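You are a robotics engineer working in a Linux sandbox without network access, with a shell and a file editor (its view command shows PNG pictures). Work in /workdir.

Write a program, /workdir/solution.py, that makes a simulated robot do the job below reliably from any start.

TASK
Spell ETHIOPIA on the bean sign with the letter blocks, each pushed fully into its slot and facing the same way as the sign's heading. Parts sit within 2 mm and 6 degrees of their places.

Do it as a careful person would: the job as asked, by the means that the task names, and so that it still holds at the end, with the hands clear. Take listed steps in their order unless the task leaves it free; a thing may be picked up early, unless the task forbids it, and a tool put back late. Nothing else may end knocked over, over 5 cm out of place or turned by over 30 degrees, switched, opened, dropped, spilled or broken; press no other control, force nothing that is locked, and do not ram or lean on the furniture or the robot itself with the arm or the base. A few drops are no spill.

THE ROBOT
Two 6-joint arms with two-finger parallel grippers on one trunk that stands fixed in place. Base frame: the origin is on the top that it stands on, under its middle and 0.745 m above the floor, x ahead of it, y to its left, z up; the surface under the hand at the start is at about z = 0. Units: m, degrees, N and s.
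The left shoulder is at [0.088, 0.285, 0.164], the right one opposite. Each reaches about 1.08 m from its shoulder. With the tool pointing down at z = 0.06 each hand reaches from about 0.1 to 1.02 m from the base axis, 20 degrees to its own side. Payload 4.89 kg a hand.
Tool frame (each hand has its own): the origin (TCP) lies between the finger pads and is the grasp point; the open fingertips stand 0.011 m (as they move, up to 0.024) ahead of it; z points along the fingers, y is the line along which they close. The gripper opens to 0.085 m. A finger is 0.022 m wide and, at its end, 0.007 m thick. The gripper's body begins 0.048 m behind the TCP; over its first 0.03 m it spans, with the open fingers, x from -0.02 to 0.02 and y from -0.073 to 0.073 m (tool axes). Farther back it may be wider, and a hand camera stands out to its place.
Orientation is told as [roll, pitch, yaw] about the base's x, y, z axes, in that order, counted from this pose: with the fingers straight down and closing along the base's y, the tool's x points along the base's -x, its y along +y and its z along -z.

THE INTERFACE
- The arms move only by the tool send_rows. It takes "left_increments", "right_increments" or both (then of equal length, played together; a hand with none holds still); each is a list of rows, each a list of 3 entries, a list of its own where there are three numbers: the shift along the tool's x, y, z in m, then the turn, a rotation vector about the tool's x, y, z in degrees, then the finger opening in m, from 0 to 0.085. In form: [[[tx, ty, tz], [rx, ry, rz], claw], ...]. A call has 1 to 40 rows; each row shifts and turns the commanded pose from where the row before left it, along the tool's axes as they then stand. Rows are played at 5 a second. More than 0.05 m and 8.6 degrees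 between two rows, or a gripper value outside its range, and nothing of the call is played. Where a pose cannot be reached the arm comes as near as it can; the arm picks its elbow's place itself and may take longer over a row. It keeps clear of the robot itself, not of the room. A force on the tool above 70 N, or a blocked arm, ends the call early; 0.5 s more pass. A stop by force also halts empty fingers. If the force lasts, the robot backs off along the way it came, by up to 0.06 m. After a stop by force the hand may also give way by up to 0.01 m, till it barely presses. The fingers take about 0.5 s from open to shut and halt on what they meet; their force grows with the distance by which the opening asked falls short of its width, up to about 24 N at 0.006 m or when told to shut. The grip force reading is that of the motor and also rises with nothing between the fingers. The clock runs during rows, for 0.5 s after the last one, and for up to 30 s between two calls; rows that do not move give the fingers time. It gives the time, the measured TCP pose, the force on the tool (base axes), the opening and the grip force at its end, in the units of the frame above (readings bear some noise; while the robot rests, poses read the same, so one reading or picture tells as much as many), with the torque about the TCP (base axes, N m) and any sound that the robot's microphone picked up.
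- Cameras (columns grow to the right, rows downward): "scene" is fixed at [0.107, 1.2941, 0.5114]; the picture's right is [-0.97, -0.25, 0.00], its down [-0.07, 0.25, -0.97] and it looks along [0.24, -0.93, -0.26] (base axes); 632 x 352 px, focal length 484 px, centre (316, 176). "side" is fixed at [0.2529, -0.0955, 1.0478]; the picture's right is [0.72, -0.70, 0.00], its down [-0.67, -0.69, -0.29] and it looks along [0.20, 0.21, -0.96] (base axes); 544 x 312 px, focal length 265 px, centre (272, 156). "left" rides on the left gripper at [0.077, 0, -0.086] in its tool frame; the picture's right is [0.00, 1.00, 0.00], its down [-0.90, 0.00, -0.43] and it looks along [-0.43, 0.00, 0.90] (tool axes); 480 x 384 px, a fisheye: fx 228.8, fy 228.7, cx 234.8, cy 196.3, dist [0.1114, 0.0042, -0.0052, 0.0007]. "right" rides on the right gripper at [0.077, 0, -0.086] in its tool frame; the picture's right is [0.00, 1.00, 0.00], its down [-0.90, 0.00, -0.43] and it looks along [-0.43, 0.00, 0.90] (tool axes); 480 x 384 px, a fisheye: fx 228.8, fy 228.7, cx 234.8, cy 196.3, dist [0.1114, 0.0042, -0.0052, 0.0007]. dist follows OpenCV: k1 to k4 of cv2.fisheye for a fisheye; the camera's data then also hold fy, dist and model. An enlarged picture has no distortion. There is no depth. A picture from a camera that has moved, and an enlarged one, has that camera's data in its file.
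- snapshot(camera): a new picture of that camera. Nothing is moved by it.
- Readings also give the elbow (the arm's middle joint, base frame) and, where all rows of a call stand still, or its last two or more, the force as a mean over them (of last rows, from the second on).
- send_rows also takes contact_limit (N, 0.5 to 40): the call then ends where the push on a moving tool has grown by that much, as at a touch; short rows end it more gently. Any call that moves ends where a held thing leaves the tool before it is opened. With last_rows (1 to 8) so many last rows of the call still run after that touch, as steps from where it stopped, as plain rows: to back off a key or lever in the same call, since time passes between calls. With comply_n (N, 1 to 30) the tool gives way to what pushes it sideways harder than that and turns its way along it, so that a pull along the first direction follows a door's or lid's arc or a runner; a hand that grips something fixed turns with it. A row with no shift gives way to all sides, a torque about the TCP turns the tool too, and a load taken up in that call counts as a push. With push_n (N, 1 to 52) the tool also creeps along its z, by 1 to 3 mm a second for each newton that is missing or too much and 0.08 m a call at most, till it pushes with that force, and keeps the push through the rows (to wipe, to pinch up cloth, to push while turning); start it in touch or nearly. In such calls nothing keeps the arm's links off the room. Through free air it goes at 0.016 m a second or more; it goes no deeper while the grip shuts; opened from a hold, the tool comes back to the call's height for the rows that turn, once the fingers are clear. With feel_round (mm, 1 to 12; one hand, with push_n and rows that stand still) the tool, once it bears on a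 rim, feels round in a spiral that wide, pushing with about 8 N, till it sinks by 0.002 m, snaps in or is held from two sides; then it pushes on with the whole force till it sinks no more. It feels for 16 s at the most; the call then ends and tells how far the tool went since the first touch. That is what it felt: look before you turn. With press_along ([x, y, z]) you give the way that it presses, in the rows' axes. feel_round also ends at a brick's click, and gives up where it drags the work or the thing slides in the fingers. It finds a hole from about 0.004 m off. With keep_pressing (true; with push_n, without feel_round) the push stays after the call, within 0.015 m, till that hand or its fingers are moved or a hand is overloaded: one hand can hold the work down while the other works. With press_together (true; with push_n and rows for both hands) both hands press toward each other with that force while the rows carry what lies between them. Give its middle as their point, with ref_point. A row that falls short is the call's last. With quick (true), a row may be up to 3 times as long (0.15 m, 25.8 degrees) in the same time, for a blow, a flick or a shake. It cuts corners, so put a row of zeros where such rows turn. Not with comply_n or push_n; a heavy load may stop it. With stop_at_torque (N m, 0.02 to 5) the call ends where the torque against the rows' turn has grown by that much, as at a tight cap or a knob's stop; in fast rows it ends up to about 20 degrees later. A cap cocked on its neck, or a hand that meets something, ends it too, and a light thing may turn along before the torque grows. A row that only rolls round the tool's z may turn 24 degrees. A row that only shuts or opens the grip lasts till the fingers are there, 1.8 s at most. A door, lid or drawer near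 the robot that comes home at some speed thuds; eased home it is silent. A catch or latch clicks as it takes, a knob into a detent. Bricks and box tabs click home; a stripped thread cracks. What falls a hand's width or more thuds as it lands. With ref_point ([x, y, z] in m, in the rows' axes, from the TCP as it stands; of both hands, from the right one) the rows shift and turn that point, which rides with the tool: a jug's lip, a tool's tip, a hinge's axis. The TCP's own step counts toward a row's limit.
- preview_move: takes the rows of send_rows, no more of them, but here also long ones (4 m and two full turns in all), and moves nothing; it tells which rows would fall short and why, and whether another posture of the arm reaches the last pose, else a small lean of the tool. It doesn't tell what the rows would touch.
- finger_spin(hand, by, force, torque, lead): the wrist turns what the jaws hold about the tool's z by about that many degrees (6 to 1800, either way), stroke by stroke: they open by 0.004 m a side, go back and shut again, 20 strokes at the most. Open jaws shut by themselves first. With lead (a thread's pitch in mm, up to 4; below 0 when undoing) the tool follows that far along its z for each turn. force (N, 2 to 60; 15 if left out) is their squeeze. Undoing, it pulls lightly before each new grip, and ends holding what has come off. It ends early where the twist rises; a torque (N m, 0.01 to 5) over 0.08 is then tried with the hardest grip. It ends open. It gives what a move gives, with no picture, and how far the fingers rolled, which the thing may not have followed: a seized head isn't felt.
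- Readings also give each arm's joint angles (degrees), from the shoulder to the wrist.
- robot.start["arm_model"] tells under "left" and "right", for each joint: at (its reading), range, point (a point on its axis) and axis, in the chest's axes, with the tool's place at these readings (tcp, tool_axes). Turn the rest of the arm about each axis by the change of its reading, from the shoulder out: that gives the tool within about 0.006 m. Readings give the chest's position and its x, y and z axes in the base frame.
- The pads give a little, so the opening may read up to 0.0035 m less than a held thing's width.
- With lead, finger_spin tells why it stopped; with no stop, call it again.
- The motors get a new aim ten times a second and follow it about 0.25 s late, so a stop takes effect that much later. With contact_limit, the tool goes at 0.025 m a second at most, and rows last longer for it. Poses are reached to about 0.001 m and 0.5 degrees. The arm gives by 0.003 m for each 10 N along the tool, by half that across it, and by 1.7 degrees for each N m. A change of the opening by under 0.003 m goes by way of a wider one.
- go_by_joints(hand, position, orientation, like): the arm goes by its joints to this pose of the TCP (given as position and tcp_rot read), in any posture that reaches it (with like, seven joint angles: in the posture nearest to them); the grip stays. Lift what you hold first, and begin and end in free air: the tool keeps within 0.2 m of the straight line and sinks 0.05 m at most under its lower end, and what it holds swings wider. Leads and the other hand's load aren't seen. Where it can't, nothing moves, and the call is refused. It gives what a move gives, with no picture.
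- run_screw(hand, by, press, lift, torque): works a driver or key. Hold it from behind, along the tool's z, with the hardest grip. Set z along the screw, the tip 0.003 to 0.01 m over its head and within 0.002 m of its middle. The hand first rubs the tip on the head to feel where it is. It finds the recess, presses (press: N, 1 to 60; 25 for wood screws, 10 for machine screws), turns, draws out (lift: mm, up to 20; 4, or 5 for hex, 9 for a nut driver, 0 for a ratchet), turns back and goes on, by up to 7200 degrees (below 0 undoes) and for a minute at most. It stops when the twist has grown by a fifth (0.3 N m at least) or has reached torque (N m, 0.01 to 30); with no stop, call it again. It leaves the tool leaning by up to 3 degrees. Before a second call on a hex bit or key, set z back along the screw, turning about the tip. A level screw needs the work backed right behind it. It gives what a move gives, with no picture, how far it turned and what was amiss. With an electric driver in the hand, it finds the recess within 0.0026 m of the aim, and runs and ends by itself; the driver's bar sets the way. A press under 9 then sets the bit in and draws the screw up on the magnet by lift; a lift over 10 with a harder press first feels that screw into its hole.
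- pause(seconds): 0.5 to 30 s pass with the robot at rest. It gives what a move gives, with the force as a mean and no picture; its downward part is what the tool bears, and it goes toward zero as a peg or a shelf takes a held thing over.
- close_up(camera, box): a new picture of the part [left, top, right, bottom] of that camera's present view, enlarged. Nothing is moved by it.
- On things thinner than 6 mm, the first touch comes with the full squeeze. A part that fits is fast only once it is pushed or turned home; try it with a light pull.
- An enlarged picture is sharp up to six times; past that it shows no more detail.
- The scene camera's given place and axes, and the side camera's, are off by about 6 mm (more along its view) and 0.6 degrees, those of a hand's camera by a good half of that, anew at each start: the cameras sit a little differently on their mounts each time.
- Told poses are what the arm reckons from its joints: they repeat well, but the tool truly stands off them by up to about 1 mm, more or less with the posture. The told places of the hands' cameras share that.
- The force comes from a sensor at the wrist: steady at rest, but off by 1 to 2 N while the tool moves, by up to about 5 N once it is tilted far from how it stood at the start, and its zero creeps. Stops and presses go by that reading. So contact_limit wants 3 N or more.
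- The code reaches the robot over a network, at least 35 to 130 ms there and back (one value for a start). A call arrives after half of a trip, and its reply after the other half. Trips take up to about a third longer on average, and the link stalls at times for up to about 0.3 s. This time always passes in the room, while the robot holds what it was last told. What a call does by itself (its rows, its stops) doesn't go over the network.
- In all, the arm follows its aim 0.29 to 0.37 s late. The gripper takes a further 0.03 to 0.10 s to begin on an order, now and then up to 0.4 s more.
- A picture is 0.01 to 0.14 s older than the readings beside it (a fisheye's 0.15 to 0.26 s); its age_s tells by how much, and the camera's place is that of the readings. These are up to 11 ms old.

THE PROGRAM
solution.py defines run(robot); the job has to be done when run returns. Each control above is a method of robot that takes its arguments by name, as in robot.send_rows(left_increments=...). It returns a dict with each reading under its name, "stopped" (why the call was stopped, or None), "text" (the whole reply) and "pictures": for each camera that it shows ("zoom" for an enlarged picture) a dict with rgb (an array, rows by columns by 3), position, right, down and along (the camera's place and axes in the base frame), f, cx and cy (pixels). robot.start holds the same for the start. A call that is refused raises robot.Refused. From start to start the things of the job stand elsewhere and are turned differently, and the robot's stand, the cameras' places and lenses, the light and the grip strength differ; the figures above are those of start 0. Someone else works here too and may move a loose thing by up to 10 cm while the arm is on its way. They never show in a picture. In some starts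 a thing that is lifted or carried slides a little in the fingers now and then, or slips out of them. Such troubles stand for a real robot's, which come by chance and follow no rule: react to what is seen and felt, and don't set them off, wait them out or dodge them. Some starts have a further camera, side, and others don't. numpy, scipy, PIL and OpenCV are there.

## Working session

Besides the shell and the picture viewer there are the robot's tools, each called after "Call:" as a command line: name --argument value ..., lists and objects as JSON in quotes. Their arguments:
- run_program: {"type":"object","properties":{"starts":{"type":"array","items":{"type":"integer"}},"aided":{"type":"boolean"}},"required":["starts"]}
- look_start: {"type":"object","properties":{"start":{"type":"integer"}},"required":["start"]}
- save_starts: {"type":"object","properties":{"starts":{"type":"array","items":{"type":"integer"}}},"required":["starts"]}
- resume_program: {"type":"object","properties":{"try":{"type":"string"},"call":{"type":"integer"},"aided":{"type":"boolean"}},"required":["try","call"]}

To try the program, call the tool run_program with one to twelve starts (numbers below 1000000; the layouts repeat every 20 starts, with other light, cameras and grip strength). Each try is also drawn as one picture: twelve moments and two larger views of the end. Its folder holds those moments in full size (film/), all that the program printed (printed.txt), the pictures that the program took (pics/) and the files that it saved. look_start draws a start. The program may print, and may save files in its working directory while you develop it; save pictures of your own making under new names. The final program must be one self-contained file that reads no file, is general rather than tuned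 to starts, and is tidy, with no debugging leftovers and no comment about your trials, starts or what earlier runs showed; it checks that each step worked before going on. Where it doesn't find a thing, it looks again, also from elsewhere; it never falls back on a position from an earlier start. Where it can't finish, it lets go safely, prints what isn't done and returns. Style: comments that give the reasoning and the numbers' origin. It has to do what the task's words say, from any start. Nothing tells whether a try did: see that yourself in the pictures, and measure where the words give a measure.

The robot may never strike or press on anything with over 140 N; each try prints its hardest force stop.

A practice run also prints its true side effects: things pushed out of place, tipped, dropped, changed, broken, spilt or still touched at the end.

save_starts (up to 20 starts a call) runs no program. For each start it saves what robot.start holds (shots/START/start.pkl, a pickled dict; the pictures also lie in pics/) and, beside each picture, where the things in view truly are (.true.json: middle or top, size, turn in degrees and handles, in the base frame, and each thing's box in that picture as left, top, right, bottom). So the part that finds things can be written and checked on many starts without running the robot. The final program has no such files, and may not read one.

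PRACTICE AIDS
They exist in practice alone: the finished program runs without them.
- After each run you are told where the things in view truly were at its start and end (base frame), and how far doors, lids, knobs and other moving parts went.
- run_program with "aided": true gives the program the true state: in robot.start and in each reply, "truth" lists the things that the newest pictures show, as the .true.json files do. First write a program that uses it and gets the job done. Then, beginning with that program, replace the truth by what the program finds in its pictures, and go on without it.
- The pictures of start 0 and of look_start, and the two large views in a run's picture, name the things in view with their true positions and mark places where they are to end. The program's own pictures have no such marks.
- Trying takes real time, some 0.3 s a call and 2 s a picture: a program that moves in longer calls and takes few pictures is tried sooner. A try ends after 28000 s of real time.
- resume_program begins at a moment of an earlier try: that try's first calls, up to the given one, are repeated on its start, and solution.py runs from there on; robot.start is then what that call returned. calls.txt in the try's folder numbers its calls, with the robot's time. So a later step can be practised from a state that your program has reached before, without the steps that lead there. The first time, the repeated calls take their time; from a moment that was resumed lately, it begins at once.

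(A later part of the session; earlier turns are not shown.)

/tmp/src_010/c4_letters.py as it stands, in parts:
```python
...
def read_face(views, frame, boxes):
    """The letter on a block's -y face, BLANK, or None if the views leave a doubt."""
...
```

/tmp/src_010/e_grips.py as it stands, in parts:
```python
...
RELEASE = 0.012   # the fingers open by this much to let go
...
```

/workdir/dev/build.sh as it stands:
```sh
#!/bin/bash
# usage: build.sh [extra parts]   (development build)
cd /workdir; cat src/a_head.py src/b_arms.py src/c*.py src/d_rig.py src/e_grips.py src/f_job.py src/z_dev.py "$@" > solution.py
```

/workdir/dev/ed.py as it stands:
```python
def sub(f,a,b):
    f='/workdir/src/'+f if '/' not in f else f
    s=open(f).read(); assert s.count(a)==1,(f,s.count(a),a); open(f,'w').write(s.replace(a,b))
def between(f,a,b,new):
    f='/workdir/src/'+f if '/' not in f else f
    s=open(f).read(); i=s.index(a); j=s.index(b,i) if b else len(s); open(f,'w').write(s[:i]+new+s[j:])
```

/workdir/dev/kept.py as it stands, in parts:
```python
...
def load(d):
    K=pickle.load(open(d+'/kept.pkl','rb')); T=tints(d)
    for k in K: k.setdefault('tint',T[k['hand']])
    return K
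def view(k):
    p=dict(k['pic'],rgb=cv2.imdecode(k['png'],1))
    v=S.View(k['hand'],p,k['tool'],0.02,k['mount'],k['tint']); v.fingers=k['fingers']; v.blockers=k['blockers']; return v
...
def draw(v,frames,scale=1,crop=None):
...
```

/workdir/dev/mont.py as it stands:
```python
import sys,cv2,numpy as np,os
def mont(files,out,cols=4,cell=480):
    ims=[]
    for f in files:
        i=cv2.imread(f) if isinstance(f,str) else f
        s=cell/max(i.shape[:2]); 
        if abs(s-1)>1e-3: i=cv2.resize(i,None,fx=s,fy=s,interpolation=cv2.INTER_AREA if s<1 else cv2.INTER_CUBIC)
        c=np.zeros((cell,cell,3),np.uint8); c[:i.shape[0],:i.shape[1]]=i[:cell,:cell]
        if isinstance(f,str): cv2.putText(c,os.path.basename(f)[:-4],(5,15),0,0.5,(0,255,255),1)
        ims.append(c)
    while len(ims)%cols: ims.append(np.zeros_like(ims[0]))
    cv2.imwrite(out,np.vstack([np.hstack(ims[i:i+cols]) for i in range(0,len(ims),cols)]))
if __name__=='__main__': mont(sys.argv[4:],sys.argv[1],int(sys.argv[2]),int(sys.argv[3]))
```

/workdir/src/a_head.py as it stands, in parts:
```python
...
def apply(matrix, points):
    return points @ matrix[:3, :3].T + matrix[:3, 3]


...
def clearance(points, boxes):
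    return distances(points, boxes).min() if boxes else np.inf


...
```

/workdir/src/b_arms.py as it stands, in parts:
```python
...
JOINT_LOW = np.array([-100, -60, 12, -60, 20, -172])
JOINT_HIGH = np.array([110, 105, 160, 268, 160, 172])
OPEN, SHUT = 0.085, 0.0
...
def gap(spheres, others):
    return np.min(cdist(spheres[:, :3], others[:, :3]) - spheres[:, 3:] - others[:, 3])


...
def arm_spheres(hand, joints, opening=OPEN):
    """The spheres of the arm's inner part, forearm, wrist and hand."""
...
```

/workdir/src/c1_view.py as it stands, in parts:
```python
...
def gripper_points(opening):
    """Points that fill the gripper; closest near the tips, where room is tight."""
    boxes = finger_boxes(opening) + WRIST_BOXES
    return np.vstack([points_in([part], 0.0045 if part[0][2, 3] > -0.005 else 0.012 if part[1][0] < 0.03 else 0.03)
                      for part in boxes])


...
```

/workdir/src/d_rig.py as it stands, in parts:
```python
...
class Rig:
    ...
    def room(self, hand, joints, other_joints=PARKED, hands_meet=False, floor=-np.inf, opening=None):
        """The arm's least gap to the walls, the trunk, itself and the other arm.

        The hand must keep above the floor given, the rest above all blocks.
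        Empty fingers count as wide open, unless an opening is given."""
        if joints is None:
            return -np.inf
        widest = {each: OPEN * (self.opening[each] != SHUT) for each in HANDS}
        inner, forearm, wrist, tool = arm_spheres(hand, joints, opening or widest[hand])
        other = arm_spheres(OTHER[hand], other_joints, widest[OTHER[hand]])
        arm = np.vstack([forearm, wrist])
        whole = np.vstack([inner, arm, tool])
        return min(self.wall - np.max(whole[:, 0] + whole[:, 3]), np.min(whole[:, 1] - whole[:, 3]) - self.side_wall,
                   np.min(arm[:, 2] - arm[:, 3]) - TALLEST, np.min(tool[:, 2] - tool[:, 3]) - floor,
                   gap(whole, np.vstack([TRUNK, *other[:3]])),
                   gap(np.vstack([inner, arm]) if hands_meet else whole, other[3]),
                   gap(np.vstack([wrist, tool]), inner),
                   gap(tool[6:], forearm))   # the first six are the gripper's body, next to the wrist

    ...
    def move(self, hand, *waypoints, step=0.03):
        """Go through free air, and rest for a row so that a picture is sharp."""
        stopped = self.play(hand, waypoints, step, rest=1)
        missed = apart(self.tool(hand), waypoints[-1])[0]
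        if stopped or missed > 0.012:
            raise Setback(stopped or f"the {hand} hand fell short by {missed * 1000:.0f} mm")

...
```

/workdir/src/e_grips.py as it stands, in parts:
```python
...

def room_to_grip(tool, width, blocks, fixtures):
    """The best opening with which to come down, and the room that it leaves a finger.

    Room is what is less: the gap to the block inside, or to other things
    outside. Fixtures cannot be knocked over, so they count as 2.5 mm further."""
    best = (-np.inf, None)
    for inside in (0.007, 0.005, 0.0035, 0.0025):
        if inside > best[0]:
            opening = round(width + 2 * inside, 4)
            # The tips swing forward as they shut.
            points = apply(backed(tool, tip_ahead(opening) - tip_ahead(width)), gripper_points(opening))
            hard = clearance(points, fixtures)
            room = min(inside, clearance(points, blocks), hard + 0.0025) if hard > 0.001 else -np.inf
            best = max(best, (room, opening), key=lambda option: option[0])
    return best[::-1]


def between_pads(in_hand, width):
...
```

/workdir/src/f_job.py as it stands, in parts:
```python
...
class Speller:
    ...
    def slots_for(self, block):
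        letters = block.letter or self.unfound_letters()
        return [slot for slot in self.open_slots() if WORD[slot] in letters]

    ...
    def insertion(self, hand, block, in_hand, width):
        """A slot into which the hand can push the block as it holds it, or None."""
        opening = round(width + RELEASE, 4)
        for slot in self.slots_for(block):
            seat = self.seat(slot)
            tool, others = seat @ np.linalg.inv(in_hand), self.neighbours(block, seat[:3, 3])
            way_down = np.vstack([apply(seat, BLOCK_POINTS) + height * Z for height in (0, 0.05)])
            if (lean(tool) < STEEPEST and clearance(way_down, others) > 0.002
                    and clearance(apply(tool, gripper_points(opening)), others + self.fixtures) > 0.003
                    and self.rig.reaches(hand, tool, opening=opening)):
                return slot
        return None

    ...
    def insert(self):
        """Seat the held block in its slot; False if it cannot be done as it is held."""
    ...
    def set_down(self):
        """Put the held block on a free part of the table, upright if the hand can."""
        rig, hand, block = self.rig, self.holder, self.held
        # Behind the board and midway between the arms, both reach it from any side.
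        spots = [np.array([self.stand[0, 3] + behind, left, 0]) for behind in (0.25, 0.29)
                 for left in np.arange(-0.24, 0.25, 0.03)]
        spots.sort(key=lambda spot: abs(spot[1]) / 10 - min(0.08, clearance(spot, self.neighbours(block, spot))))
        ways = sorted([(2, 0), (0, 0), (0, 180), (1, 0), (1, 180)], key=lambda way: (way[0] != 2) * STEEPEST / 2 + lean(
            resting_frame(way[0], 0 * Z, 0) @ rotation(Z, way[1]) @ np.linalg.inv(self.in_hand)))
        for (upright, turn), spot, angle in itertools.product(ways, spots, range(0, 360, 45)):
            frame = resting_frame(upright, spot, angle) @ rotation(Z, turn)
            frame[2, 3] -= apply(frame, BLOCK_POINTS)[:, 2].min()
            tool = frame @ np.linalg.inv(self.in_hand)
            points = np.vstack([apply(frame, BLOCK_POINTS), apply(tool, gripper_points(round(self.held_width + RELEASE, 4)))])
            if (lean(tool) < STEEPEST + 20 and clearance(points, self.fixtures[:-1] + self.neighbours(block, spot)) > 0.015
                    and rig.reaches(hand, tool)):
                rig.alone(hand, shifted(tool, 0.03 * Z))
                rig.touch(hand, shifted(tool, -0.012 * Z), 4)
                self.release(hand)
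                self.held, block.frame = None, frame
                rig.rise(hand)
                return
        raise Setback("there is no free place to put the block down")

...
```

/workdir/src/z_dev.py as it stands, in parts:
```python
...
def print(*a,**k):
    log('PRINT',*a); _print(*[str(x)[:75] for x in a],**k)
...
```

```bash
cd /workdir; grep -h "MISS\|BLOCKED\|NUDGE\|OUTSK\|STOCK\|setback\|leant" runs/013_*/dev.txt | cut -c1-140; echo; grep -n -B32 -A3 "does not go" runs/013_start15/dev.txt | cut -c1-170
```

```text
  57.2 #34 STOCK KNOC?I?HLEPT
 283.0 #142 STOCK OTPNICK?L?E
 283.0 #142 OUTSKIRTS {'H': 1, 'I': 1, 'A': 1}
 342.8 #167 STOCK POITNK?HLC?E
  56.8 #34 STOCK NCK?IL?PAI?T
 294.2 #146 STOCK TNCPKEA?L??
 294.2 #146 OUTSKIRTS {'H': 1, 'I': 2, 'O': 1}
 357.1 #169 STOCK TEPNCKA??L?I
  56.6 #34 STOCK PKCNIILT?HOA
 214.4 #109 setback the block T is not where it was
 265.3 #139 STOCK PTAOHKNIICL?
 367.3 #175 MISS
 396.3 #186 MISS
 405.9 #194 MISS
 460.3 #228 STOCK POKTINCALHIE
  60.4 #34 STOCK ENKTICLOHPIA?
 289.2 #143 STOCK TENAKPICI?L
 289.2 #143 OUTSKIRTS {'H': 1, 'O': 1}
 355.6 #162 STOCK ETNPIKAICOL?
 517.4 #234 STOCK TEIKPONAICL
 517.4 #234 OUTSKIRTS {'H': 1}
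 584.4 #255 STOCK OPEIIKATNCLH?
 671.2 #287 STOCK TPIAONKIECL
 671.2 #287 OUTSKIRTS {'H': 1}
 733.0 #304 STOCK POTANIKEICLH?
 828.9 #339 STOCK TINAPEOKICL
 828.9 #339 OUTSKIRTS {'H': 1}
 894.5 #358 STOCK POIEINTAKCLH?
  58.9 #34 STOCK ONKTPCIEIHL?
 283.2 #145 STOCK ONI?CKAIHEL
 283.2 #145 OUTSKIRTS {'T': 1, 'P': 1}
 343.8 #166 STOCK OINCK?IEAHL?
  54.1 #34 STOCK NAIIOKCLE?P?
 214.4 #116 setback stopped in row 11 (left hand): the held thing left the tool; the commanded pose is now the measured one
 260.0 #146 STOCK ?NIOITPKACL?
 404.3 #209 MISS
 561.9 #300 STOCK HPOIITNK?CAL

28- 186.8 #99 SOUND heard: thud
29- 194.0 #101 again I 0.62 [0.0003 0.24] 0.62 [0.0003 0.32]
30- 214.4 #109 again T 0.31 [0.0030 0.06] 0.37 [0.0148 15.64]
31- 214.4 #109 setback the block T is not where it was
32- 265.3 #139 SIGN [-0.0157 -0.0376 0.00] 0.0371 {'left': 12, 'right': 8}
33- 265.3 #139 STOCK PTAOHKNIICL?
34- 294.0 #141 PLAN A right 0.35 0 0.0160 0.0260 0.00
35- 298.6 #144 again A 0.62 [0.0004 0.60] 0.62 [0.0004 0.71]
36- 310.4 #150 held [0.81 0.54 0.63 0.77] 1.00 [0.0002 0.37]
37- 310.4 #151 slot [0.45 -0.27]
38- 318.2 #155 above [0.28 0.57 0.08] (right hand): the force on the tool changed by as muc
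39- 319.8 #156 above [0.38 0.67 0.08] None
40- 319.8 #156 above [0.38 0.67 0.08] None
41- 322.8 #159 again A 0.65 [0.0008 0.37] 0.65 [0.0008 0.39]
42- 322.8 #159 PLAN I right 2.65 0 0.0160 0.0260 15.00
43- 330.2 #162 again I 0.63 [0.0007 0.18] 0.63 [0.0006 0.33]
44- 342.0 #168 held [0.78 0.40 0.77 0.79] 1.00 [0.0003 0.18]
45- 342.0 #169 slot [0.86 -0.12]
46- 348.8 #173 above [0.39 -0.21 19.09] (right hand): the force on the tool changed by as muc
47- 350.4 #174 above [0.39 0.09 18.29] None
48- 367.3 #175 above [-1.01 0.99 18.19] None
49- 367.3 #175 MISS
50- 371.0 #179 held [0.19 0.40 0.72 0.15] 0.80 [0.0001 0.0224]
51- 371.0 #180 slot [0.56 0.27]
52- 377.8 #184 above [0.50 0.20 18.09] (right hand): the force on the tool changed by as muc
53- 379.5 #185 above [0.60 0.30 18.09] None
54- 396.3 #186 above [2.90 -3.60 18.29] None
55- 396.3 #186 MISS
56- 399.0 #189 held [0.18 0.36 0.74 0.15] 0.80 [0.0004 0.40]
57- 399.0 #190 slot [1.10 0.54]
58- 405.9 #194 above [0.25 -1.42 22.77] (right hand): the force on the tool changed by as muc
59- 405.9 #194 MISS
60: 407.3 #195 PRINT Looking again: the I does not go into its slot
61- 460.3 #228 SIGN [0.15 0.49 0.00] 0.0231 {'right': 12, 'left': 15}
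62- 460.3 #228 STOCK POKTINCALHIE
63- 460.3 #228 PLAN H left 3.00 3 0.0160 0.0300 0.00
```

```bash
cd /workdir; grep -B3 -A1 "Looking again" runs/013_start17/dev.txt | cut -c1-170; grep PLAN runs/013_start17/dev.txt; cat dev/t_calls.py dev/kept.py
```

```text
 456.4 #200 again I 0.61 [0.0002 0.09] 0.61 [0.0001 0.07]
 456.4 #200 PLAN H right 3.00 3 0.0160 0.0300 0.00
 461.8 #202 again H 0.49 [0.0005 0.31] 0.49 [0.0006 0.55]
 465.4 #204 PRINT Looking again: the right fingers met something on their way to a block
 517.4 #234 SIGN [-0.17 0.25 0.00] 0.0428 {'right': 7, 'left': 11}
--
 584.4 #255 STOCK OPEIIKATNCLH?
 584.4 #255 PLAN E right 4.22 3 0.0360 0.05 0.00
 616.9 #257 again E 0.10 [0.0013 0.56] 0.19 [0.0167 11.80]
 616.9 #257 PRINT Looking again: the block E is not where it was
 671.2 #287 SIGN [0.24 -0.12 0.00] 0.0391 {'right': 5, 'left': 10}
--
 733.0 #304 STOCK POTANIKEICLH?
 733.0 #304 PLAN H right 3.00 3 0.0160 0.0300 0.00
 773.8 #307 again H 0.50 [0.0005 0.41] 0.50 [0.0006 0.45]
 777.4 #309 PRINT Looking again: the right fingers met something on their way to a block
 828.9 #339 SIGN [-0.28 0.16 0.00] 0.13 {'right': 4, 'left': 10}
  60.4 #34 PLAN P left 0.00 0 0.0160 0.0300 0.00
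 121.5 #51 PLAN I left 0.00 0 0.0160 0.0300 0.00
 152.6 #69 PLAN A right 0.36 0 0.0160 0.0300 1.88
 389.4 #164 PLAN O right 0.00 0 0.0160 0.0260 0.00
 419.8 #182 PLAN I right 0.0000 0 0.0160 0.0300 0.0000
 456.4 #200 PLAN H right 3.00 3 0.0160 0.0300 0.00
 584.4 #255 PLAN E right 4.22 3 0.0360 0.05 0.00
 733.0 #304 PLAN H right 3.00 3 0.0160 0.0300 0.00
 894.5 #358 PLAN E right 4.22 3 0.0360 0.05 0.00
 975.2 #385 PLAN T left 4.22 3 0.0360 0.05 0.00
1032.5 #413 PLAN H right 10.50 6 0.0160 0.0300 45.00
import sys,pickle,numpy as np
sys.path.insert(0,'/workdir'); import solution as S
d,a,b=sys.argv[1],int(sys.argv[2]),int(sys.argv[3])
c=pickle.load(open(d+'/calls.pkl','rb'))
for i in range(a-1,min(b,len(c))):
    n,k,r=c[i]
    if n!='send_rows': print(i+1,n,k.get('camera')); continue
    h='left' if 'left_increments' in k else 'right'
    q=np.delete(r[h+'_joint angles'],2)
    print(i+1,h[0],len(k[h+'_increments']),{x:y for x,y in k.items() if x in('contact_limit','push_n','feel_round')} or '',r[h+'_position'],r[h+'_tcp_rot'],'w',r[h+'_gripper_width'],'q',q.round().astype(int),'F',r[h+'_ft_force'],(r['stopped'] or '')[8:60])
    if len(sys.argv)>4: print('     corners',S.forward(h,q)[1][3:].round(3).tolist(),'elbow',r[h+'_elbow'])
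import sys,pickle,numpy as np,cv2,glob
sys.path.insert(0,'/workdir'); sys.path.insert(0,'/workdir/dev')
import solution as S
from mont import mont
def tints(d): return {h:S.tint_of(cv2.imread(d+f'/pics/000_{h}.png')[...,::-1]) for h in S.HANDS}
def load(d):
    K=pickle.load(open(d+'/kept.pkl','rb')); T=tints(d)
    for k in K: k.setdefault('tint',T[k['hand']])
    return K
def view(k):
    p=dict(k['pic'],rgb=cv2.imdecode(k['png'],1))
    v=S.View(k['hand'],p,k['tool'],0.02,k['mount'],k['tint']); v.fingers=k['fingers']; v.blockers=k['blockers']; return v
def true_block(k,frame):
    c=S.apply(frame,-0.006*S.Z)
    t=min((t for t in k['truth'] if 'letter' in t['name']),key=lambda t:np.linalg.norm(t['centre']-c)); return t,(c-t['centre'])*1000
def draw(v,frames,scale=1,crop=None):
    im=np.ascontiguousarray(v.picture['rgb'][...,::-1]); g=110/max(60,im.mean()); im=np.uint8(np.clip(im*max(1,g),0,255))
    if scale!=1: im=cv2.resize(im,None,fx=scale,fy=scale,interpolation=cv2.INTER_CUBIC)
    for f,c in frames:
        eye=(v.eye-f[:3,3])@f[:3,:3]
        for faces,pts in zip(S.EDGE_FACES,S.EDGE_POINTS.swapaxes(0,1)*(S.BODY-S.BEVEL)):
            if (eye*faces>S.BODY).any():
                q=(v.project(S.apply(f,pts))+0.5)*scale-0.5; cv2.polylines(im,[np.int32(q*16)],False,c,1,cv2.LINE_AA,4)
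    if crop:
        c=(v.project(frames[0][0][:3,3])*scale).astype(int); im=cv2.copyMakeBorder(im,crop,crop,crop,crop,0); im=im[c[1]:c[1]+2*crop,c[0]:c[0]+2*crop]
    return np.ascontiguousarray(im)
if __name__=='__main__':
    K=load(sys.argv[1]); ims=[]
    for k in K:
        if str(k['call']) in sys.argv[2:]:
            v=view(k); im=draw(v,[(k['guess'],(0,0,255)),(k['frame'],(0,255,0))],*((3,240) if v.fisheye else ()))
            t,e=true_block(k,k['frame']) if k['truth'] else ({},0*S.Z)
            cv2.putText(im,f"{k['call']} {k['tag']} {k['score']:.2f} e{e.round(1)} tilt {t.get('tilt')} {np.degrees(np.arccos(k['frame'][2,2])):.0f}",(5,15),0,0.5,(0,255,255),1); ims.append(im)
    mont(ims,'/tmp/m.png',min(3,len(ims)),480)
```

```bash
cd /workdir; python dev/t_calls.py runs/013_start15 163 176 | cut -c1-200; python dev/t_calls.py runs/013_start17 201 205 | cut -c1-200; python dev/kept.py runs/013_start15 168 179 189; cp /tmp/m.png /tmp/a.png; python dev/kept.py runs/013_start17 202 257 307; ls runs/013_start15/pics | tr '\n' ' ' | cut -c1-1500; python - <<'EOF'
import cv2,numpy as np
a=cv2.imread('/tmp/a.png');b=cv2.imread('/tmp/m.png'); cv2.imwrite('/tmp/m.png',np.vstack([a,b]))
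import pickle
c=pickle.load(open('/workdir/runs/013_start15/calls.pkl','rb'))
for i in (167,172,174):
    print(i+1,[(t['name'][7],np.round(t['centre'],3).tolist(),t['tilt']) for t in c[i][2]['truth'] if 'letter' in t['name'] and t['centre'][0]<0.35])
c=pickle.load(open('/workdir/runs/013_start17/calls.pkl','rb'))
for i in (201,203):
    print(i+1,[(t['name'][7],np.round(t['centre'],3).tolist(),t['tilt'],t['yaw']) for t in c[i][2]['truth'] if 'letter h' in t['name']])
EOF
```

```text
163 r 2  [0.4395, -0.0452, 0.0996] [-0.2, -15.3, 90.7] w 0.0256 q [ 24  11 121 138  76 -66] F [0.1, 0.0, 0.3] 
164 r 7 {'contact_limit': 5} [0.4387, -0.0399, 0.0759] [0.3, -15.1, 90.1] w 0.0256 q [ 24  14 121 141  76 -65] F [0.6, 0.3, -0.2] 
165 r 1  [0.4388, -0.04, 0.0761] [0.3, -15.1, 90.1] w 0.0158 q [ 24  14 121 141  76 -65] F [0.4, 0.1, 0.4] 
166 r 5  [0.4377, -0.0397, 0.1945] [0.3, -15.1, 90.1] w 0.0158 q [ 24   3 113 122  76 -65] F [0.2, -0.1, -0.5] 
167 r 26  [0.3199, 0.0173, 0.1943] [0.3, -15.2, -90.2] w 0.0158 q [ 49  11  99  98 100 140] F [0.3, 0.3, 0.0] 
168 close_up right
169 close_up right
170 r 3  [0.2759, 0.0166, 0.1949] [-0.3, -14.9, -90.0] w 0.0158 q [ 52   8 102  98  99 143] F [-0.1, -0.1, 0.1] 
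171 r 13 {'contact_limit': 6} [0.2758, 0.0184, 0.1438] [0.2, -14.8, -89.6] w 0.0158 q [ 52  11 107 106  99 143] F [0.0, 0.4, 0.3] 
172 r 2  [0.2753, 0.0172, 0.1293] [-0.3, -15.0, -90.0] w 0.0158 q [ 52  12 108 108  99 143] F [-0.1, -0.1, 0.3] 
173 r 8 {'contact_limit': 6} [0.276, 0.0172, 0.1281] [-0.3, -15.0, -90.0] w 0.0158 q [ 52  12 108 108  99 143] F [-0.2, 0.3, 0.1] in row 3 (right hand): the force on the tool changed
174 r 5 {'push_n': 10} [0.276, 0.0175, 0.1273] [-0.3, -14.9, -90.0] w 0.0158 q [ 52  12 108 108  99 143] F [-1.1, -1.6, 8.6] 
175 r 5 {'push_n': 10, 'feel_round': 2} [0.2746, 0.0184, 0.1272] [0.3, -15.0, -91.5] w 0.0158 q [ 53  12 108 108  99 145] F [0.1, -3.6, 11.1] 
176 r 4  [0.2747, 0.0186, 0.1914] [-0.2, -15.2, -90.4] w 0.0158 q [ 52   9 102  98  99 144] F [0.4, 0.0, -0.3] 
201 r 21  [0.2747, -0.5058, 0.0938] [0.0, 0.1, 38.0] w 0.03 q [-57 -40 153 113  90 -95] F [-0.2, 0.1, 0.8] 
202 close_up right
203 r 2  [0.2754, -0.5055, 0.067] [-0.1, 0.1, 38.5] w 0.03 q [-57 -36 156 121  90 -95] F [-0.5, 0.4, 1.0] 
204 r 7 {'contact_limit': 5} [0.2756, -0.5056, 0.0476] [-0.1, 0.1, 38.5] w 0.03 q [-57 -32 159 127  90 -95] F [-0.1, 0.3, 0.7] 
205 r 6  [0.2753, -0.5063, 0.1947] [-0.1, 0.1, 38.5] w 0.03 q [-57 -45 139  94  90 -96] F [-0.8, 0.0, 0.0] 
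000_left.json 000_left.png 000_right.json 000_right.png 000_scene.json 000_scene.png 000_side.json 000_side.png 006_right.json 006_right.png 009_right.json 009_right.png 011_right.json 011_right.png 014_right.json 014_right.png 016_right.json 016_right.png 019_right.json 019_right.png 021_right.json 021_right.png 024_right.json 024_right.png 028_left.json 028_left.png 030_left.json 030_left.png 033_left.json 033_left.png 035_left.json 035_left.png 038_left.json 038_left.png 040_left.json 040_left.png 043_left.json 043_left.png 046_zoom.json 046_zoom.png 049_zoom.json 049_zoom.png 057_zoom.json 057_zoom.png 058_zoom.json 058_zoom.png 068_zoom.json 068_zoom.png 071_zoom.json 071_zoom.png 079_zoom.json 079_zoom.png 080_zoom.json 080_zoom.png 089_zoom.json 089_zoom.png 093_zoom.json 093_zoom.png 100_zoom.json 100_zoom.png 101_zoom.json 101_zoom.png 110_zoom.json 110_zoom.png 113_zoom.json 113_zoom.png 123_zoom.json 123_zoom.png 133_zoom.json 133_zoom.png 136_left.json 136_left.png 139_left.json 139_left.png 141_left.json 141_left.png 143_left.json 143_left.png 145_left.json 145_left.png 147_left.json 147_left.png 150_left.json 150_left.png 153_right.json 153_right.png 155_right.json 155_right.png 157_right.json 157_right.png 160_right.json 160_right.png 162_right.json 162_right.png 164_right.json 164_right.png 166_right.json 166_right.png 169_zoom.json 169_zoom.png 172_zoom.json 172_zoom.png 179_zoom.json 179_zoom.png 180_zoom.json 180_zoom.png 188_zoom.json 188_zoom.png 192_zoom
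168 [('h', [0.275, 0.04, 0.074], 0), ('i', [0.32, -0.004, 0.159], 0), ('o', [0.275, -0.046, 0.074], 0), ('p', [0.275, -0.089, 0.074], 0), ('a', [0.276, -0.175, 0.074], 0)]
173 [('h', [0.275, 0.039, 0.074], 1), ('i', [0.275, -0.004, 0.093], 1), ('o', [0.275, -0.046, 0.074], 0), ('p', [0.275, -0.089, 0.074], 0), ('a', [0.276, -0.175, 0.074], 0)]
175 [('h', [0.275, 0.04, 0.074], 0), ('i', [0.274, -0.002, 0.092], 0), ('o', [0.276, -0.046, 0.074], 0), ('p', [0.276, -0.089, 0.074], 0), ('a', [0.276, -0.175, 0.074], 0)]
202 [('h', [0.28, -0.502, 0.018], 90, 37.0)]
204 [('h', [0.28, -0.502, 0.018], 90, 37.0)]
```

View /tmp/m.png

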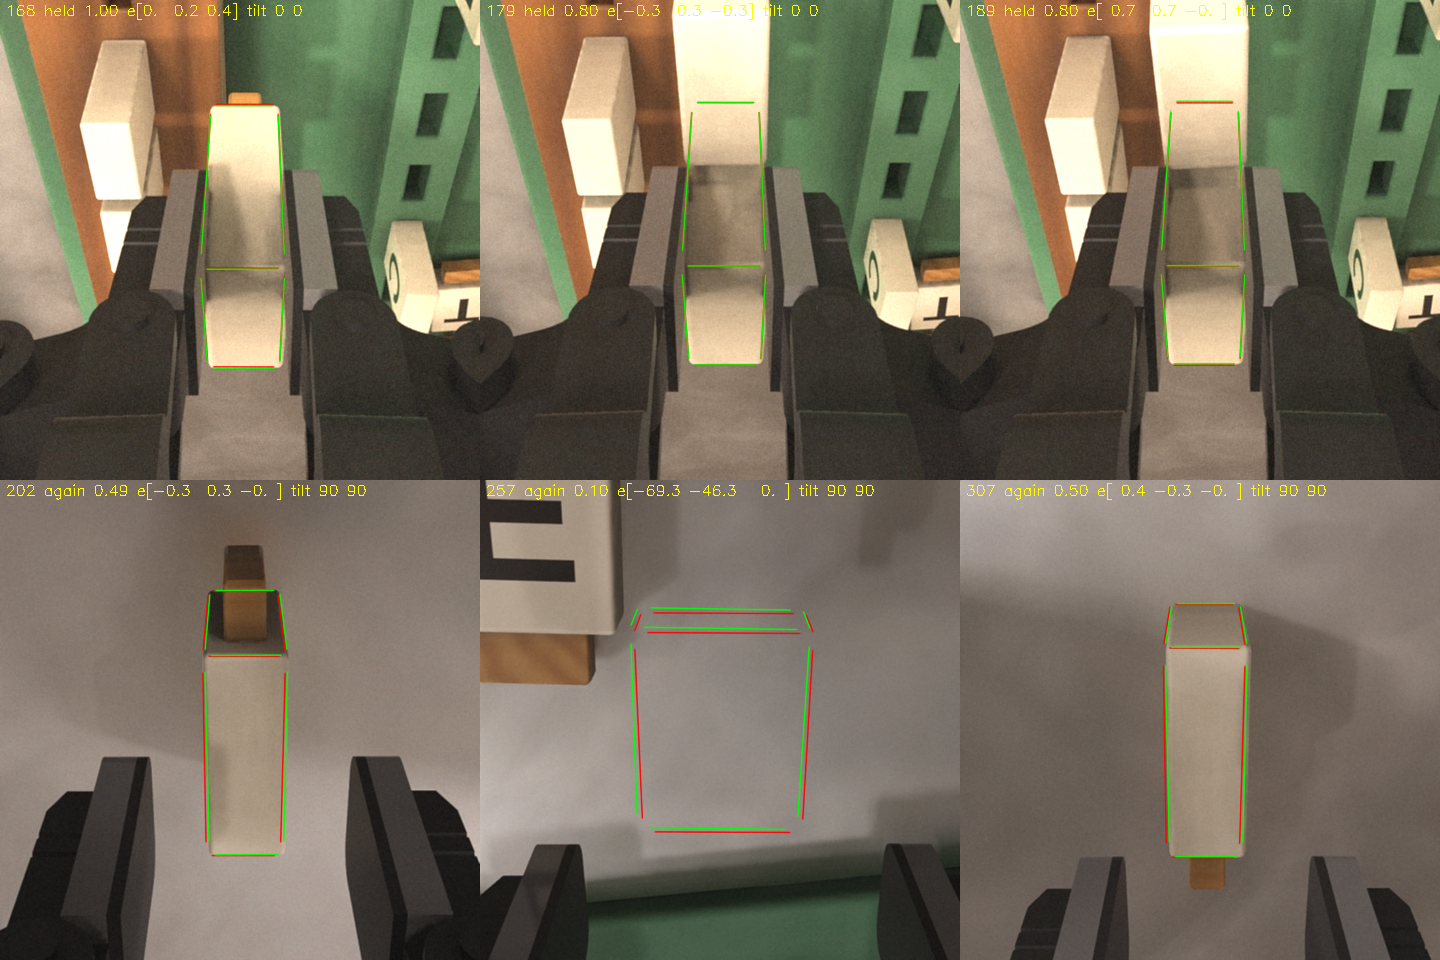

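```bash
cd /workdir; python - <<'EOF'
import pickle,glob,numpy as np
c=pickle.load(open('/workdir/runs/013_start17/calls.pkl','rb'))
print(c[203][2]['text'][:700]); print(np.sum([r[0] for r in c[203][1]['right_increments']],axis=0))
s=pickle.load(open('shots/0/start.pkl','rb'))
print([j['range'] for j in s['arm_model']['right']['joints']] if 'joints' in s['arm_model']['right'] else s['arm_model']['right'])
# largest elbow angles seen
import collections
mx=[]
for d in sorted(glob.glob('runs/01[0-3]*')):
    c=pickle.load(open(d+'/calls.pkl','rb'))
    e=[(r[h+'_joint angles'][3],i) for i,(n,k,r) in enumerate(c) if n=='send_rows' for h in('left','right')]
    mx.append((d[5:],round(max(abs(x[0]) for x in e))))
print(mx)
EOF
```

```text
t: 465.4
left_position: [0.2422, 0.211, 0.6329]
left_tcp_rot: [-0.1, 0.1, -0.3]
left_ft_force: [0.4, -0.3, 1.2]
left_wrist_torque: [0.04, 0.06, 0.01]
left_gripper_width: 0.0852
left_grasp_force: 0.0
left_joint angles: [19.9, -14.9, 0.0, 54.9, 39.9, 89.9, 19.6]
left_elbow: [-0.0451, 0.451, 0.575]
right_position: [0.2756, -0.5056, 0.0476]
right_tcp_rot: [-0.1, 0.1, 38.5]
right_ft_force: [-0.1, 0.3, 0.7]
right_wrist_torque: [-0.06, -0.01, 0.01]
right_gripper_width: 0.03
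right_grasp_force: 0.1
right_joint angles: [-56.9, -31.9, 0.0, 158.8, 127.0, 90.0, -95.4]
right_elbow: [-0.057, -0.2279, 0.5248]
right hand out of reach, approached as far as the arm can: row 7 (row 7: the arm would meet the rob
[0.00030639 0.0003372  0.02455436]
{'at': [14.39, 4.94, 0.0, 81.42, 86.35, 90.0, 14.38], 'range': [[-170.0, 170.0], [-95.0, 112.0], [0.0, 0.0], [2.0, 164.0], [-66.0, 273.0], [-170.0, 170.0], [-175.0, 175.0]], 'point': [[0.06, -0.42, 0.0], [0.0257, -0.2863, 0.0], [0.0257, -0.2863, 0.0], [0.0937, -0.4041, 0.4235], [0.4726, -0.3069, 0.4484], [0.4411, -0.1839, 0.4484], [0.5379, -0.1591, 0.3483]], 'axis': [[0.0, 0.0, 1.0], [-0.2485, 0.9686, 0.0], [0.0, 0.0, 0.0], [-0.2485, 0.9686, 0.0], [0.2485, -0.9686, 0.0], [-0.9686, -0.2485, 0.0002], [-0.0002, -0.0001, -1.0]], 'slides': [False, False, False, False, False, False, False], 'tcp': [0.5379, -0.1591, 0.2063], 'tool_axes': [[-1.0, -0.0002, 0.0002], [-0.0002, 1.0, -0.0001], [-0.0002, -0.0001, -1.0]]}
[('010_start0', 145), ('010_start2', 154), ('010_start21', 141), ('010_start23', 146), ('010_start25', 154), ('010_start38', 156), ('010_start39', 147), ('010_start4', 153), ('011_start13', 144), ('011_start16', 154), ('011_start19', 147), ('011_start2', 152), ('011_start21', 141), ('011_start25', 154), ('011_start4', 153), ('011_start8', 151), ('012_start14', 147), ('012_start16', 156), ('012_start3', 146), ('012_start6', 146), ('012_start8', 151), ('012_start9', 149), ('013_start0', 145), ('013_start14', 147), ('013_start15', 141), ('013_start17', 159), ('013_start2', 152), ('013_start9', 152)]
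```

```bash
cd /workdir; python - <<'EOF'
import pickle,glob,numpy as np,sys
sys.path.insert(0,'.'); import solution as S
c=pickle.load(open('/workdir/runs/013_start17/calls.pkl','rb'))
print(c[203][2]['text'][600:1100]); 
def gaps(h,q,op):
    inner,fore,wrist,tool=S.arm_spheres(h,q,op)
    return [round(1000*x) for x in (S.gap(np.vstack([wrist,tool]),inner),S.gap(wrist,inner),S.gap(tool,inner),S.gap(fore[3:],inner[:-7]),S.gap(tool[6:],fore))]
for d in sorted(glob.glob('runs/01[0-3]*')):
    c=pickle.load(open(d+'/calls.pkl','rb'))
    for i,(n,k,r) in enumerate(c):
        if n!='send_rows': continue
        h='left' if 'left_increments' in k else 'right'; q=np.delete(r[h+'_joint angles'],2)
        bad='out of reach' in r['text']
        if bad or q[2]>154.5: print(d[5:],i+1,h,q.round(),gaps(h,q,0.03),r['text'].split('as the arm can:')[1][:90].split('\n')[0] if bad else '')
EOF
```

```text
right hand out of reach, approached as far as the arm can: row 7 (row 7: the arm would meet the robot's body; short by 0.004 m and 0.0 degrees)
right joints allow a turn about the tool's z of: [270.0, -80.0]
chest position: [-0.0, 0.0001, 0.1638]
chest axes: [[1.0, 0.0, 0.0], [0.0, 1.0, 0.0], [0.0, 0.0, 1.0]]
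010_start38 52 left [ 20. -20. 155. 150.  55. -65.] [65, 65, 139, 46, 149] 
010_start38 53 left [ 20. -19. 156. 151.  55. -65.] [62, 62, 139, 45, 149] 
010_start38 54 left [ 20. -19. 156. 151.  54. -66.] [61, 61, 139, 45, 151] 
010_start38 55 left [ 21. -21. 156. 149.  58. -66.] [61, 61, 137, 45, 146] 
010_start38 63 left [ 21. -20. 155. 150.  57. -64.] [69, 69, 142, 46, 146] 
010_start38 64 left [ 23. -20. 155. 150.  60. -61.] [69, 69, 139, 46, 140] 
010_start38 73 left [ 22. -21. 156. 151.  60. -64.] [62, 62, 138, 45, 142] 
010_start38 79 left [ 21. -20. 155. 149.  56. -65.] [68, 68, 140, 46, 148] 
010_start38 80 left [ 21. -19. 155. 151.  56. -65.] [65, 65, 141, 46, 148] 
010_start38 81 left [ 20. -19. 156. 151.  55. -66.] [63, 63, 140, 46, 149] 
010_start38 82 left [ 19. -20. 156. 149.  55. -68.] [57, 57, 135, 45, 151] 
011_start25 35 left [ 18. -53. 145.  92.  90. -72.] [32, 126, 32, 57, 91]  row 6 (row 6: the arm would meet the robot's body; short by 0.009 m and 0.0 degrees)
012_start16 98 left [ -28.  -41.  156.  116.   90. -147.] [59, 59, 62, 45, 142] 
012_start16 99 left [ -28.  -41.  156.  116.   90. -147.] [59, 59, 62, 45, 142] 
013_start17 112 right [-57. -37. 156. 119.  90. -96.] [56, 62, 56, 45, 107] 
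013_start17 113 right [-57. -37. 156. 119.  90. -96.] [57, 62, 57, 45, 107] 
013_start17 203 right [-57. -36. 156. 121.  90. -95.] [57, 57, 58, 45, 107] 
013_start17 204 right [-57. -32. 159. 127.  90. -95.] [40, 40, 64, 40, 107]  row 7 (row 7: the arm would meet the robot's body; short by 0.004 m and 0.0 degrees)
013_start17 308 right [-57. -36. 156. 121.  90.  84.] [57, 57, 59, 45, 152] 
013_start17 309 right [-57. -31. 159. 128.  90.  84.] [40, 40, 65, 39, 152]  row 7 (row 7: the arm would meet the robot's body; short by 0.004 m and 0.0 degrees)
```

```bash
cd /workdir; python - <<'EOF'
import pickle,glob,numpy as np,sys
sys.path.insert(0,'.'); import solution as S
out=[]
for d in sorted(glob.glob('runs/01[0-3]*')):
    c=pickle.load(open(d+'/calls.pkl','rb'))
    for i,(n,k,r) in enumerate(c):
        if n!='send_rows': continue
        h='left' if 'left_increments' in k else 'right'; q=np.delete(r[h+'_joint angles'],2)
        inner,fore,wrist,tool=S.arm_spheres(h,q,0.03)
        g=[round(1000*S.gap(a,inner)) for a in (wrist,tool)]
        if min(g)<50: out.append((min(g),g,d[5:],i+1,h,q.round().tolist(),'out of reach' in r['text'],r[h+'_position'][2]))
for o in sorted(out)[:20]: print(*o[1:])
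EOF
```

```text
[117, 30] 010_start2 35 left [-24.0, -54.0, 146.0, 93.0, 90.0, -54.0] False 0.1547
[126, 32] 011_start25 35 left [18.0, -53.0, 145.0, 92.0, 90.0, -72.0] True 0.165
[116, 33] 013_start2 35 left [-24.0, -53.0, 146.0, 94.0, 90.0, -54.0] False 0.1535
[119, 33] 010_start25 35 left [19.0, -51.0, 146.0, 94.0, 90.0, -71.0] False 0.155
[118, 35] 011_start2 35 left [-23.0, -53.0, 146.0, 93.0, 90.0, -53.0] False 0.1549
[86, 39] 010_start4 52 left [21.0, -46.0, 152.0, 106.0, 88.0, -69.0] False 0.1116
[40, 64] 013_start17 204 right [-57.0, -32.0, 159.0, 127.0, 90.0, -95.0] True 0.0476
[40, 65] 013_start17 309 right [-57.0, -31.0, 159.0, 128.0, 90.0, 84.0] True 0.0464
[93, 40] 010_start4 50 left [20.0, -46.0, 151.0, 105.0, 89.0, -69.0] False 0.1191
[88, 41] 010_start4 51 left [21.0, -45.0, 152.0, 107.0, 89.0, -69.0] False 0.1118
[100, 41] 010_start4 49 left [20.0, -47.0, 149.0, 103.0, 88.0, -69.0] False 0.1282
[152, 42] 013_start14 162 left [-27.0, -56.0, 140.0, 84.0, 90.0, -87.0] False 0.2003
[112, 44] 010_start4 48 left [21.0, -48.0, 147.0, 100.0, 89.0, -69.0] False 0.1447
[86, 45] 011_start4 71 left [22.0, -44.0, 152.0, 108.0, 90.0, -68.0] False 0.1094
[87, 46] 011_start4 70 left [22.0, -44.0, 152.0, 108.0, 90.0, -68.0] False 0.1094
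[94, 46] 011_start4 69 left [22.0, -45.0, 150.0, 106.0, 90.0, -68.0] False 0.119
[102, 47] 011_start4 68 left [22.0, -46.0, 149.0, 104.0, 89.0, -68.0] False 0.1293
[114, 49] 011_start4 67 left [22.0, -46.0, 147.0, 101.0, 89.0, -68.0] False 0.144
[150, 49] 011_start25 37 left [18.0, -53.0, 141.0, 88.0, 90.0, -72.0] False 0.1944
```

```bash
cd /workdir; python - <<'EOF'
import sys; sys.path.insert(0,'dev')
from ed import *
sub('b_arms.py','JOINT_HIGH = np.array([110, 105, 160,','JOINT_HIGH = np.array([110, 105, 157,')
sub('d_rig.py','''                   gap(np.vstack([wrist, tool]), inner),
''','''                   gap(np.vstack([wrist, tool]), inner) - 0.014,   # the robot itself balks at about 30 mm
''')
sub('d_rig.py','if stopped or missed > 0.012:','if stopped or missed > 0.02:')
sub('f_job.py','''        opening = round(width + RELEASE, 4)
        for slot in self.slots_for(block):''','''        opening = round(width + RELEASE, 4)
        for slot in self.slots_for(block):''')
sub('f_job.py','''clearance(apply(tool, gripper_points(opening)), others + self.fixtures) > 0.003''','''clearance(apply(tool, releasing_points(width)), others + self.fixtures) > 0.003''')
sub('f_job.py','''apply(tool, gripper_points(round(self.held_width + RELEASE, 4)))])''','''apply(tool, releasing_points(self.held_width))])''')
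sub('e_grips.py','''def room_to_grip(''','''def releasing_points(width):
    """The gripper both as it holds a block and once it has let go."""
    return np.vstack([gripper_points(width), gripper_points(round(width + RELEASE, 4))])


def room_to_grip(''')
sub('e_grips.py','''            best = max(best, (room, opening), key=lambda option: option[0])
    return best[::-1]
''','''            best = max(best, (room, opening), key=lambda option: option[0])
    room, opening = best
    return opening, min(room, clearance(apply(tool, gripper_points(width)), blocks))   # when shut, too
''')
EOF
sed -n '/^def room_to_grip/,/^def between/p' src/e_grips.py; grep -B8 -A8 MISS runs/013_start9/dev.txt | cut -c1-150; grep -h "back " runs/013_*/dev.txt | awk '{print $4,$5,$6,$7,$8,$9}' | sort -k3 -n | head -8; grep -h "slot False" runs/013_*/dev.txt | wc -l
```

```text
def room_to_grip(tool, width, blocks, fixtures):
    """The best opening with which to come down, and the room that it leaves a finger.

    Room is what is less: the gap to the block inside, or to other things
    outside. Fixtures cannot be knocked over, so they count as 2.5 mm further."""
    best = (-np.inf, None)
    for inside in (0.007, 0.005, 0.0035, 0.0025):
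        if inside > best[0]:
            opening = round(width + 2 * inside, 4)
            # The tips swing forward as they shut.
            points = apply(backed(tool, tip_ahead(opening) - tip_ahead(width)), gripper_points(opening))
            hard = clearance(points, fixtures)
            room = min(inside, clearance(points, blocks), hard + 0.0025) if hard > 0.001 else -np.inf
            best = max(best, (room, opening), key=lambda option: option[0])
    room, opening = best
    return opening, min(room, clearance(apply(tool, gripper_points(width)), blocks))   # when shut, too


def between_pads(in_hand, width):
 361.8 #187 again I 0.60 [0.0007 0.12] 0.60 [0.0008 0.08]
 376.4 #193 held [0.75 0.49 0.28 0.79] 1.00 [0.0004 0.72]
 380.3 #195 held [0.73 0.57 0.34 0.75] 1.00 [0.0001 0.25]
 395.4 #203 held [0.78 0.45 0.39] 1.00 [0.0014 0.0394]
 395.4 #204 slot [0.37 -0.27]
 402.6 #208 above [0.17 0.0190 11.47] (left hand): the force on the tool changed by as much
 404.3 #209 above [0.27 0.12 3.37] None
 404.3 #209 above [0.27 0.12 3.37] None
 404.3 #209 MISS
 407.0 #212 held [0.78 0.46 0.45] 1.00 [0.0002 0.21]
 407.0 #213 slot [-0.07 -0.56]
 414.4 #217 above [0.20 0.33 11.30] (left hand): the force on the tool changed by as much
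 416.1 #218 above [0.50 0.33 1.90] None
 416.1 #218 above [0.50 0.33 1.90] None
 419.1 #221 again I 0.60 [0.0001 0.21] 0.60 [0.0000 0.37]
 419.1 #221 PLAN O left 10.43 3 0.0160 0.0210 30.00
 427.1 #224 again O 0.63 [0.0004 0.69] 0.62 [0.0006 1.75]
stopped in row 11 (left hand):
the block T is not where
H None 0.49 [-0.21 0.11 0.45]
T None 0.49 [-0.15 -0.24 0.84]
H H 0.50 [-0.0042 0.76 -0.68]
E None 0.52 [-0.08 -0.73 0.93]
T None 0.52 [-0.0034 -1.15 1.22]
I I 0.53 [0.20 0.48 -0.47]
0
```

```bash
cd /workdir; dev/build.sh; grep "back . None" runs/01[13]_*/dev.txt | cut -c1-120; grep -h "back . [A-Z] " runs/01[13]_*/dev.txt | wc -l;  python dev/t_calls.py runs/013_start9 205 210 | cut -c1-150; python - <<'EOF'
import sys; sys.path.insert(0,'/workdir/dev')
from kept import *
c=pickle.load(open('/workdir/runs/013_start9/calls.pkl','rb'))
for i in (202,207,208,216,217,219):
    print(i+1,[(t['name'][7],np.round(t['centre'],4).tolist(),t['tilt'],t['yaw']) for t in c[i][2]['truth'] if 'letter i' in t['name']])
ims=[]
for d in sorted(glob.glob('runs/013_*')):
    for k in load(d):
        if k['tag']=='back':
            v=view(k); S.read_face.last=None; r=S.read_face([v],k['frame'],k['extra'])
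            if r is None:
                print(d,k['call'],S.read_face.last); ims.append(draw(v,[(k['frame'],(0,255,0))]))
mont(ims[:8],'/tmp/m.png',4,400)
EOF
```

```text
runs/011_start19/dev.txt: 381.2 #227 back T None 0.53 [-0.08 0.40 0.44]
runs/011_start19/dev.txt: 387.0 #233 back H None 0.53 [0.0009 -0.88 0.44]
runs/011_start19/dev.txt: 392.7 #239 back I None 0.53 [-0.0064 -0.36 0.83]
runs/011_start2/dev.txt: 343.5 #213 back A None 0.58 [-0.0159 -0.55 -1.12]
runs/011_start4/dev.txt: 391.7 #234 back T None 0.57 [-0.06 0.0237 -0.57]
runs/011_start4/dev.txt: 405.2 #246 back O None 0.55 [0.10 0.44 -1.29]
runs/013_start0/dev.txt: 636.7 #317 back E None 0.52 [-0.08 -0.73 0.93]
runs/013_start0/dev.txt: 642.3 #323 back T None 0.52 [-0.0034 -1.15 1.22]
runs/013_start17/dev.txt:1069.9 #433 back E None 0.55 [-0.0422 0.47 -0.11]
runs/013_start17/dev.txt:1083.2 #445 back I None 0.54 [0.09 0.81 0.36]
runs/013_start2/dev.txt: 611.6 #299 back P None 0.55 [0.07 -0.91 -0.32]
runs/013_start2/dev.txt: 621.7 #308 back A None 0.57 [0.13 -1.17 -1.53]
runs/013_start9/dev.txt: 671.5 #343 back E None 0.58 [0.15 0.13 0.0320]
runs/013_start9/dev.txt: 677.5 #349 back T None 0.49 [-0.15 -0.24 0.84]
runs/013_start9/dev.txt: 683.3 #355 back H None 0.49 [-0.21 0.11 0.45]
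runs/013_start9/dev.txt: 688.9 #361 back I None 0.53 [0.17 0.09 0.15]
96
205 l 3  [0.2747, 0.0172, 0.1953] [0.1, 0.2, -90.1] w 0.0159 q [ 45  -3 116 112  90 -45] F [0.4, -0.6, 0.4] 
206 l 13 {'contact_limit': 6} [0.2747, 0.0172, 0.1461] [0.1, 0.2, -90.1] w 0.0159 q [ 45   0 121 121  90 -45] F [-0.1, -0.2, 0.6] 
207 l 2  [0.2749, 0.0173, 0.1311] [-0.4, 0.3, -89.6] w 0.0159 q [ 45   1 122 123  90 -45] F [0.3, -0.5, 0.5] 
208 l 7 {'contact_limit': 6} [0.275, 0.0171, 0.1227] [-0.2, 0.5, -89.8] w 0.0159 q [ 45   2 122 124  90 -45] F [1.1, 0.9, 0.8] in row 4 (left hand): t
209 l 5 {'push_n': 10} [0.2751, 0.0172, 0.1146] [-0.2, 0.4, -89.8] w 0.0159 q [ 45   3 123 126  90 -45] F [0.6, 3.9, 2.1] 
210 l 4  [0.274, 0.0176, 0.1944] [-0.3, 0.0, -89.8] w 0.0159 q [ 45  -3 116 112  90 -45] F [0.0, -0.3, 0.0] 
203 [('i', [0.319, 0.017, 0.155], 1, -90.0), ('i', [0.275, 0.147, 0.074], 0, -90.0)]
208 [('i', [0.275, 0.017, 0.084], 1, -90.0), ('i', [0.275, 0.147, 0.074], 0, -90.0)]
209 [('i', [0.275, 0.017, 0.076], 1, -90.0), ('i', [0.275, 0.147, 0.074], 0, -90.0)]
217 [('i', [0.275, 0.017, 0.084], 0, -90.0), ('i', [0.275, 0.147, 0.074], 0, -90.0)]
218 [('i', [0.275, 0.017, 0.074], 0, -90.0), ('i', [0.275, 0.147, 0.074], 0, -90.0)]
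220 [('i', [0.275, 0.017, 0.074], 0, -90.0), ('i', [0.275, 0.147, 0.074], 0, -90.0)]
runs/013_start0 317 None
runs/013_start0 323 None
runs/013_start17 433 None
runs/013_start17 445 None
runs/013_start2 299 None
runs/013_start2 308 None
runs/013_start9 343 None
runs/013_start9 349 None
runs/013_start9 355 None
runs/013_start9 361 None
```

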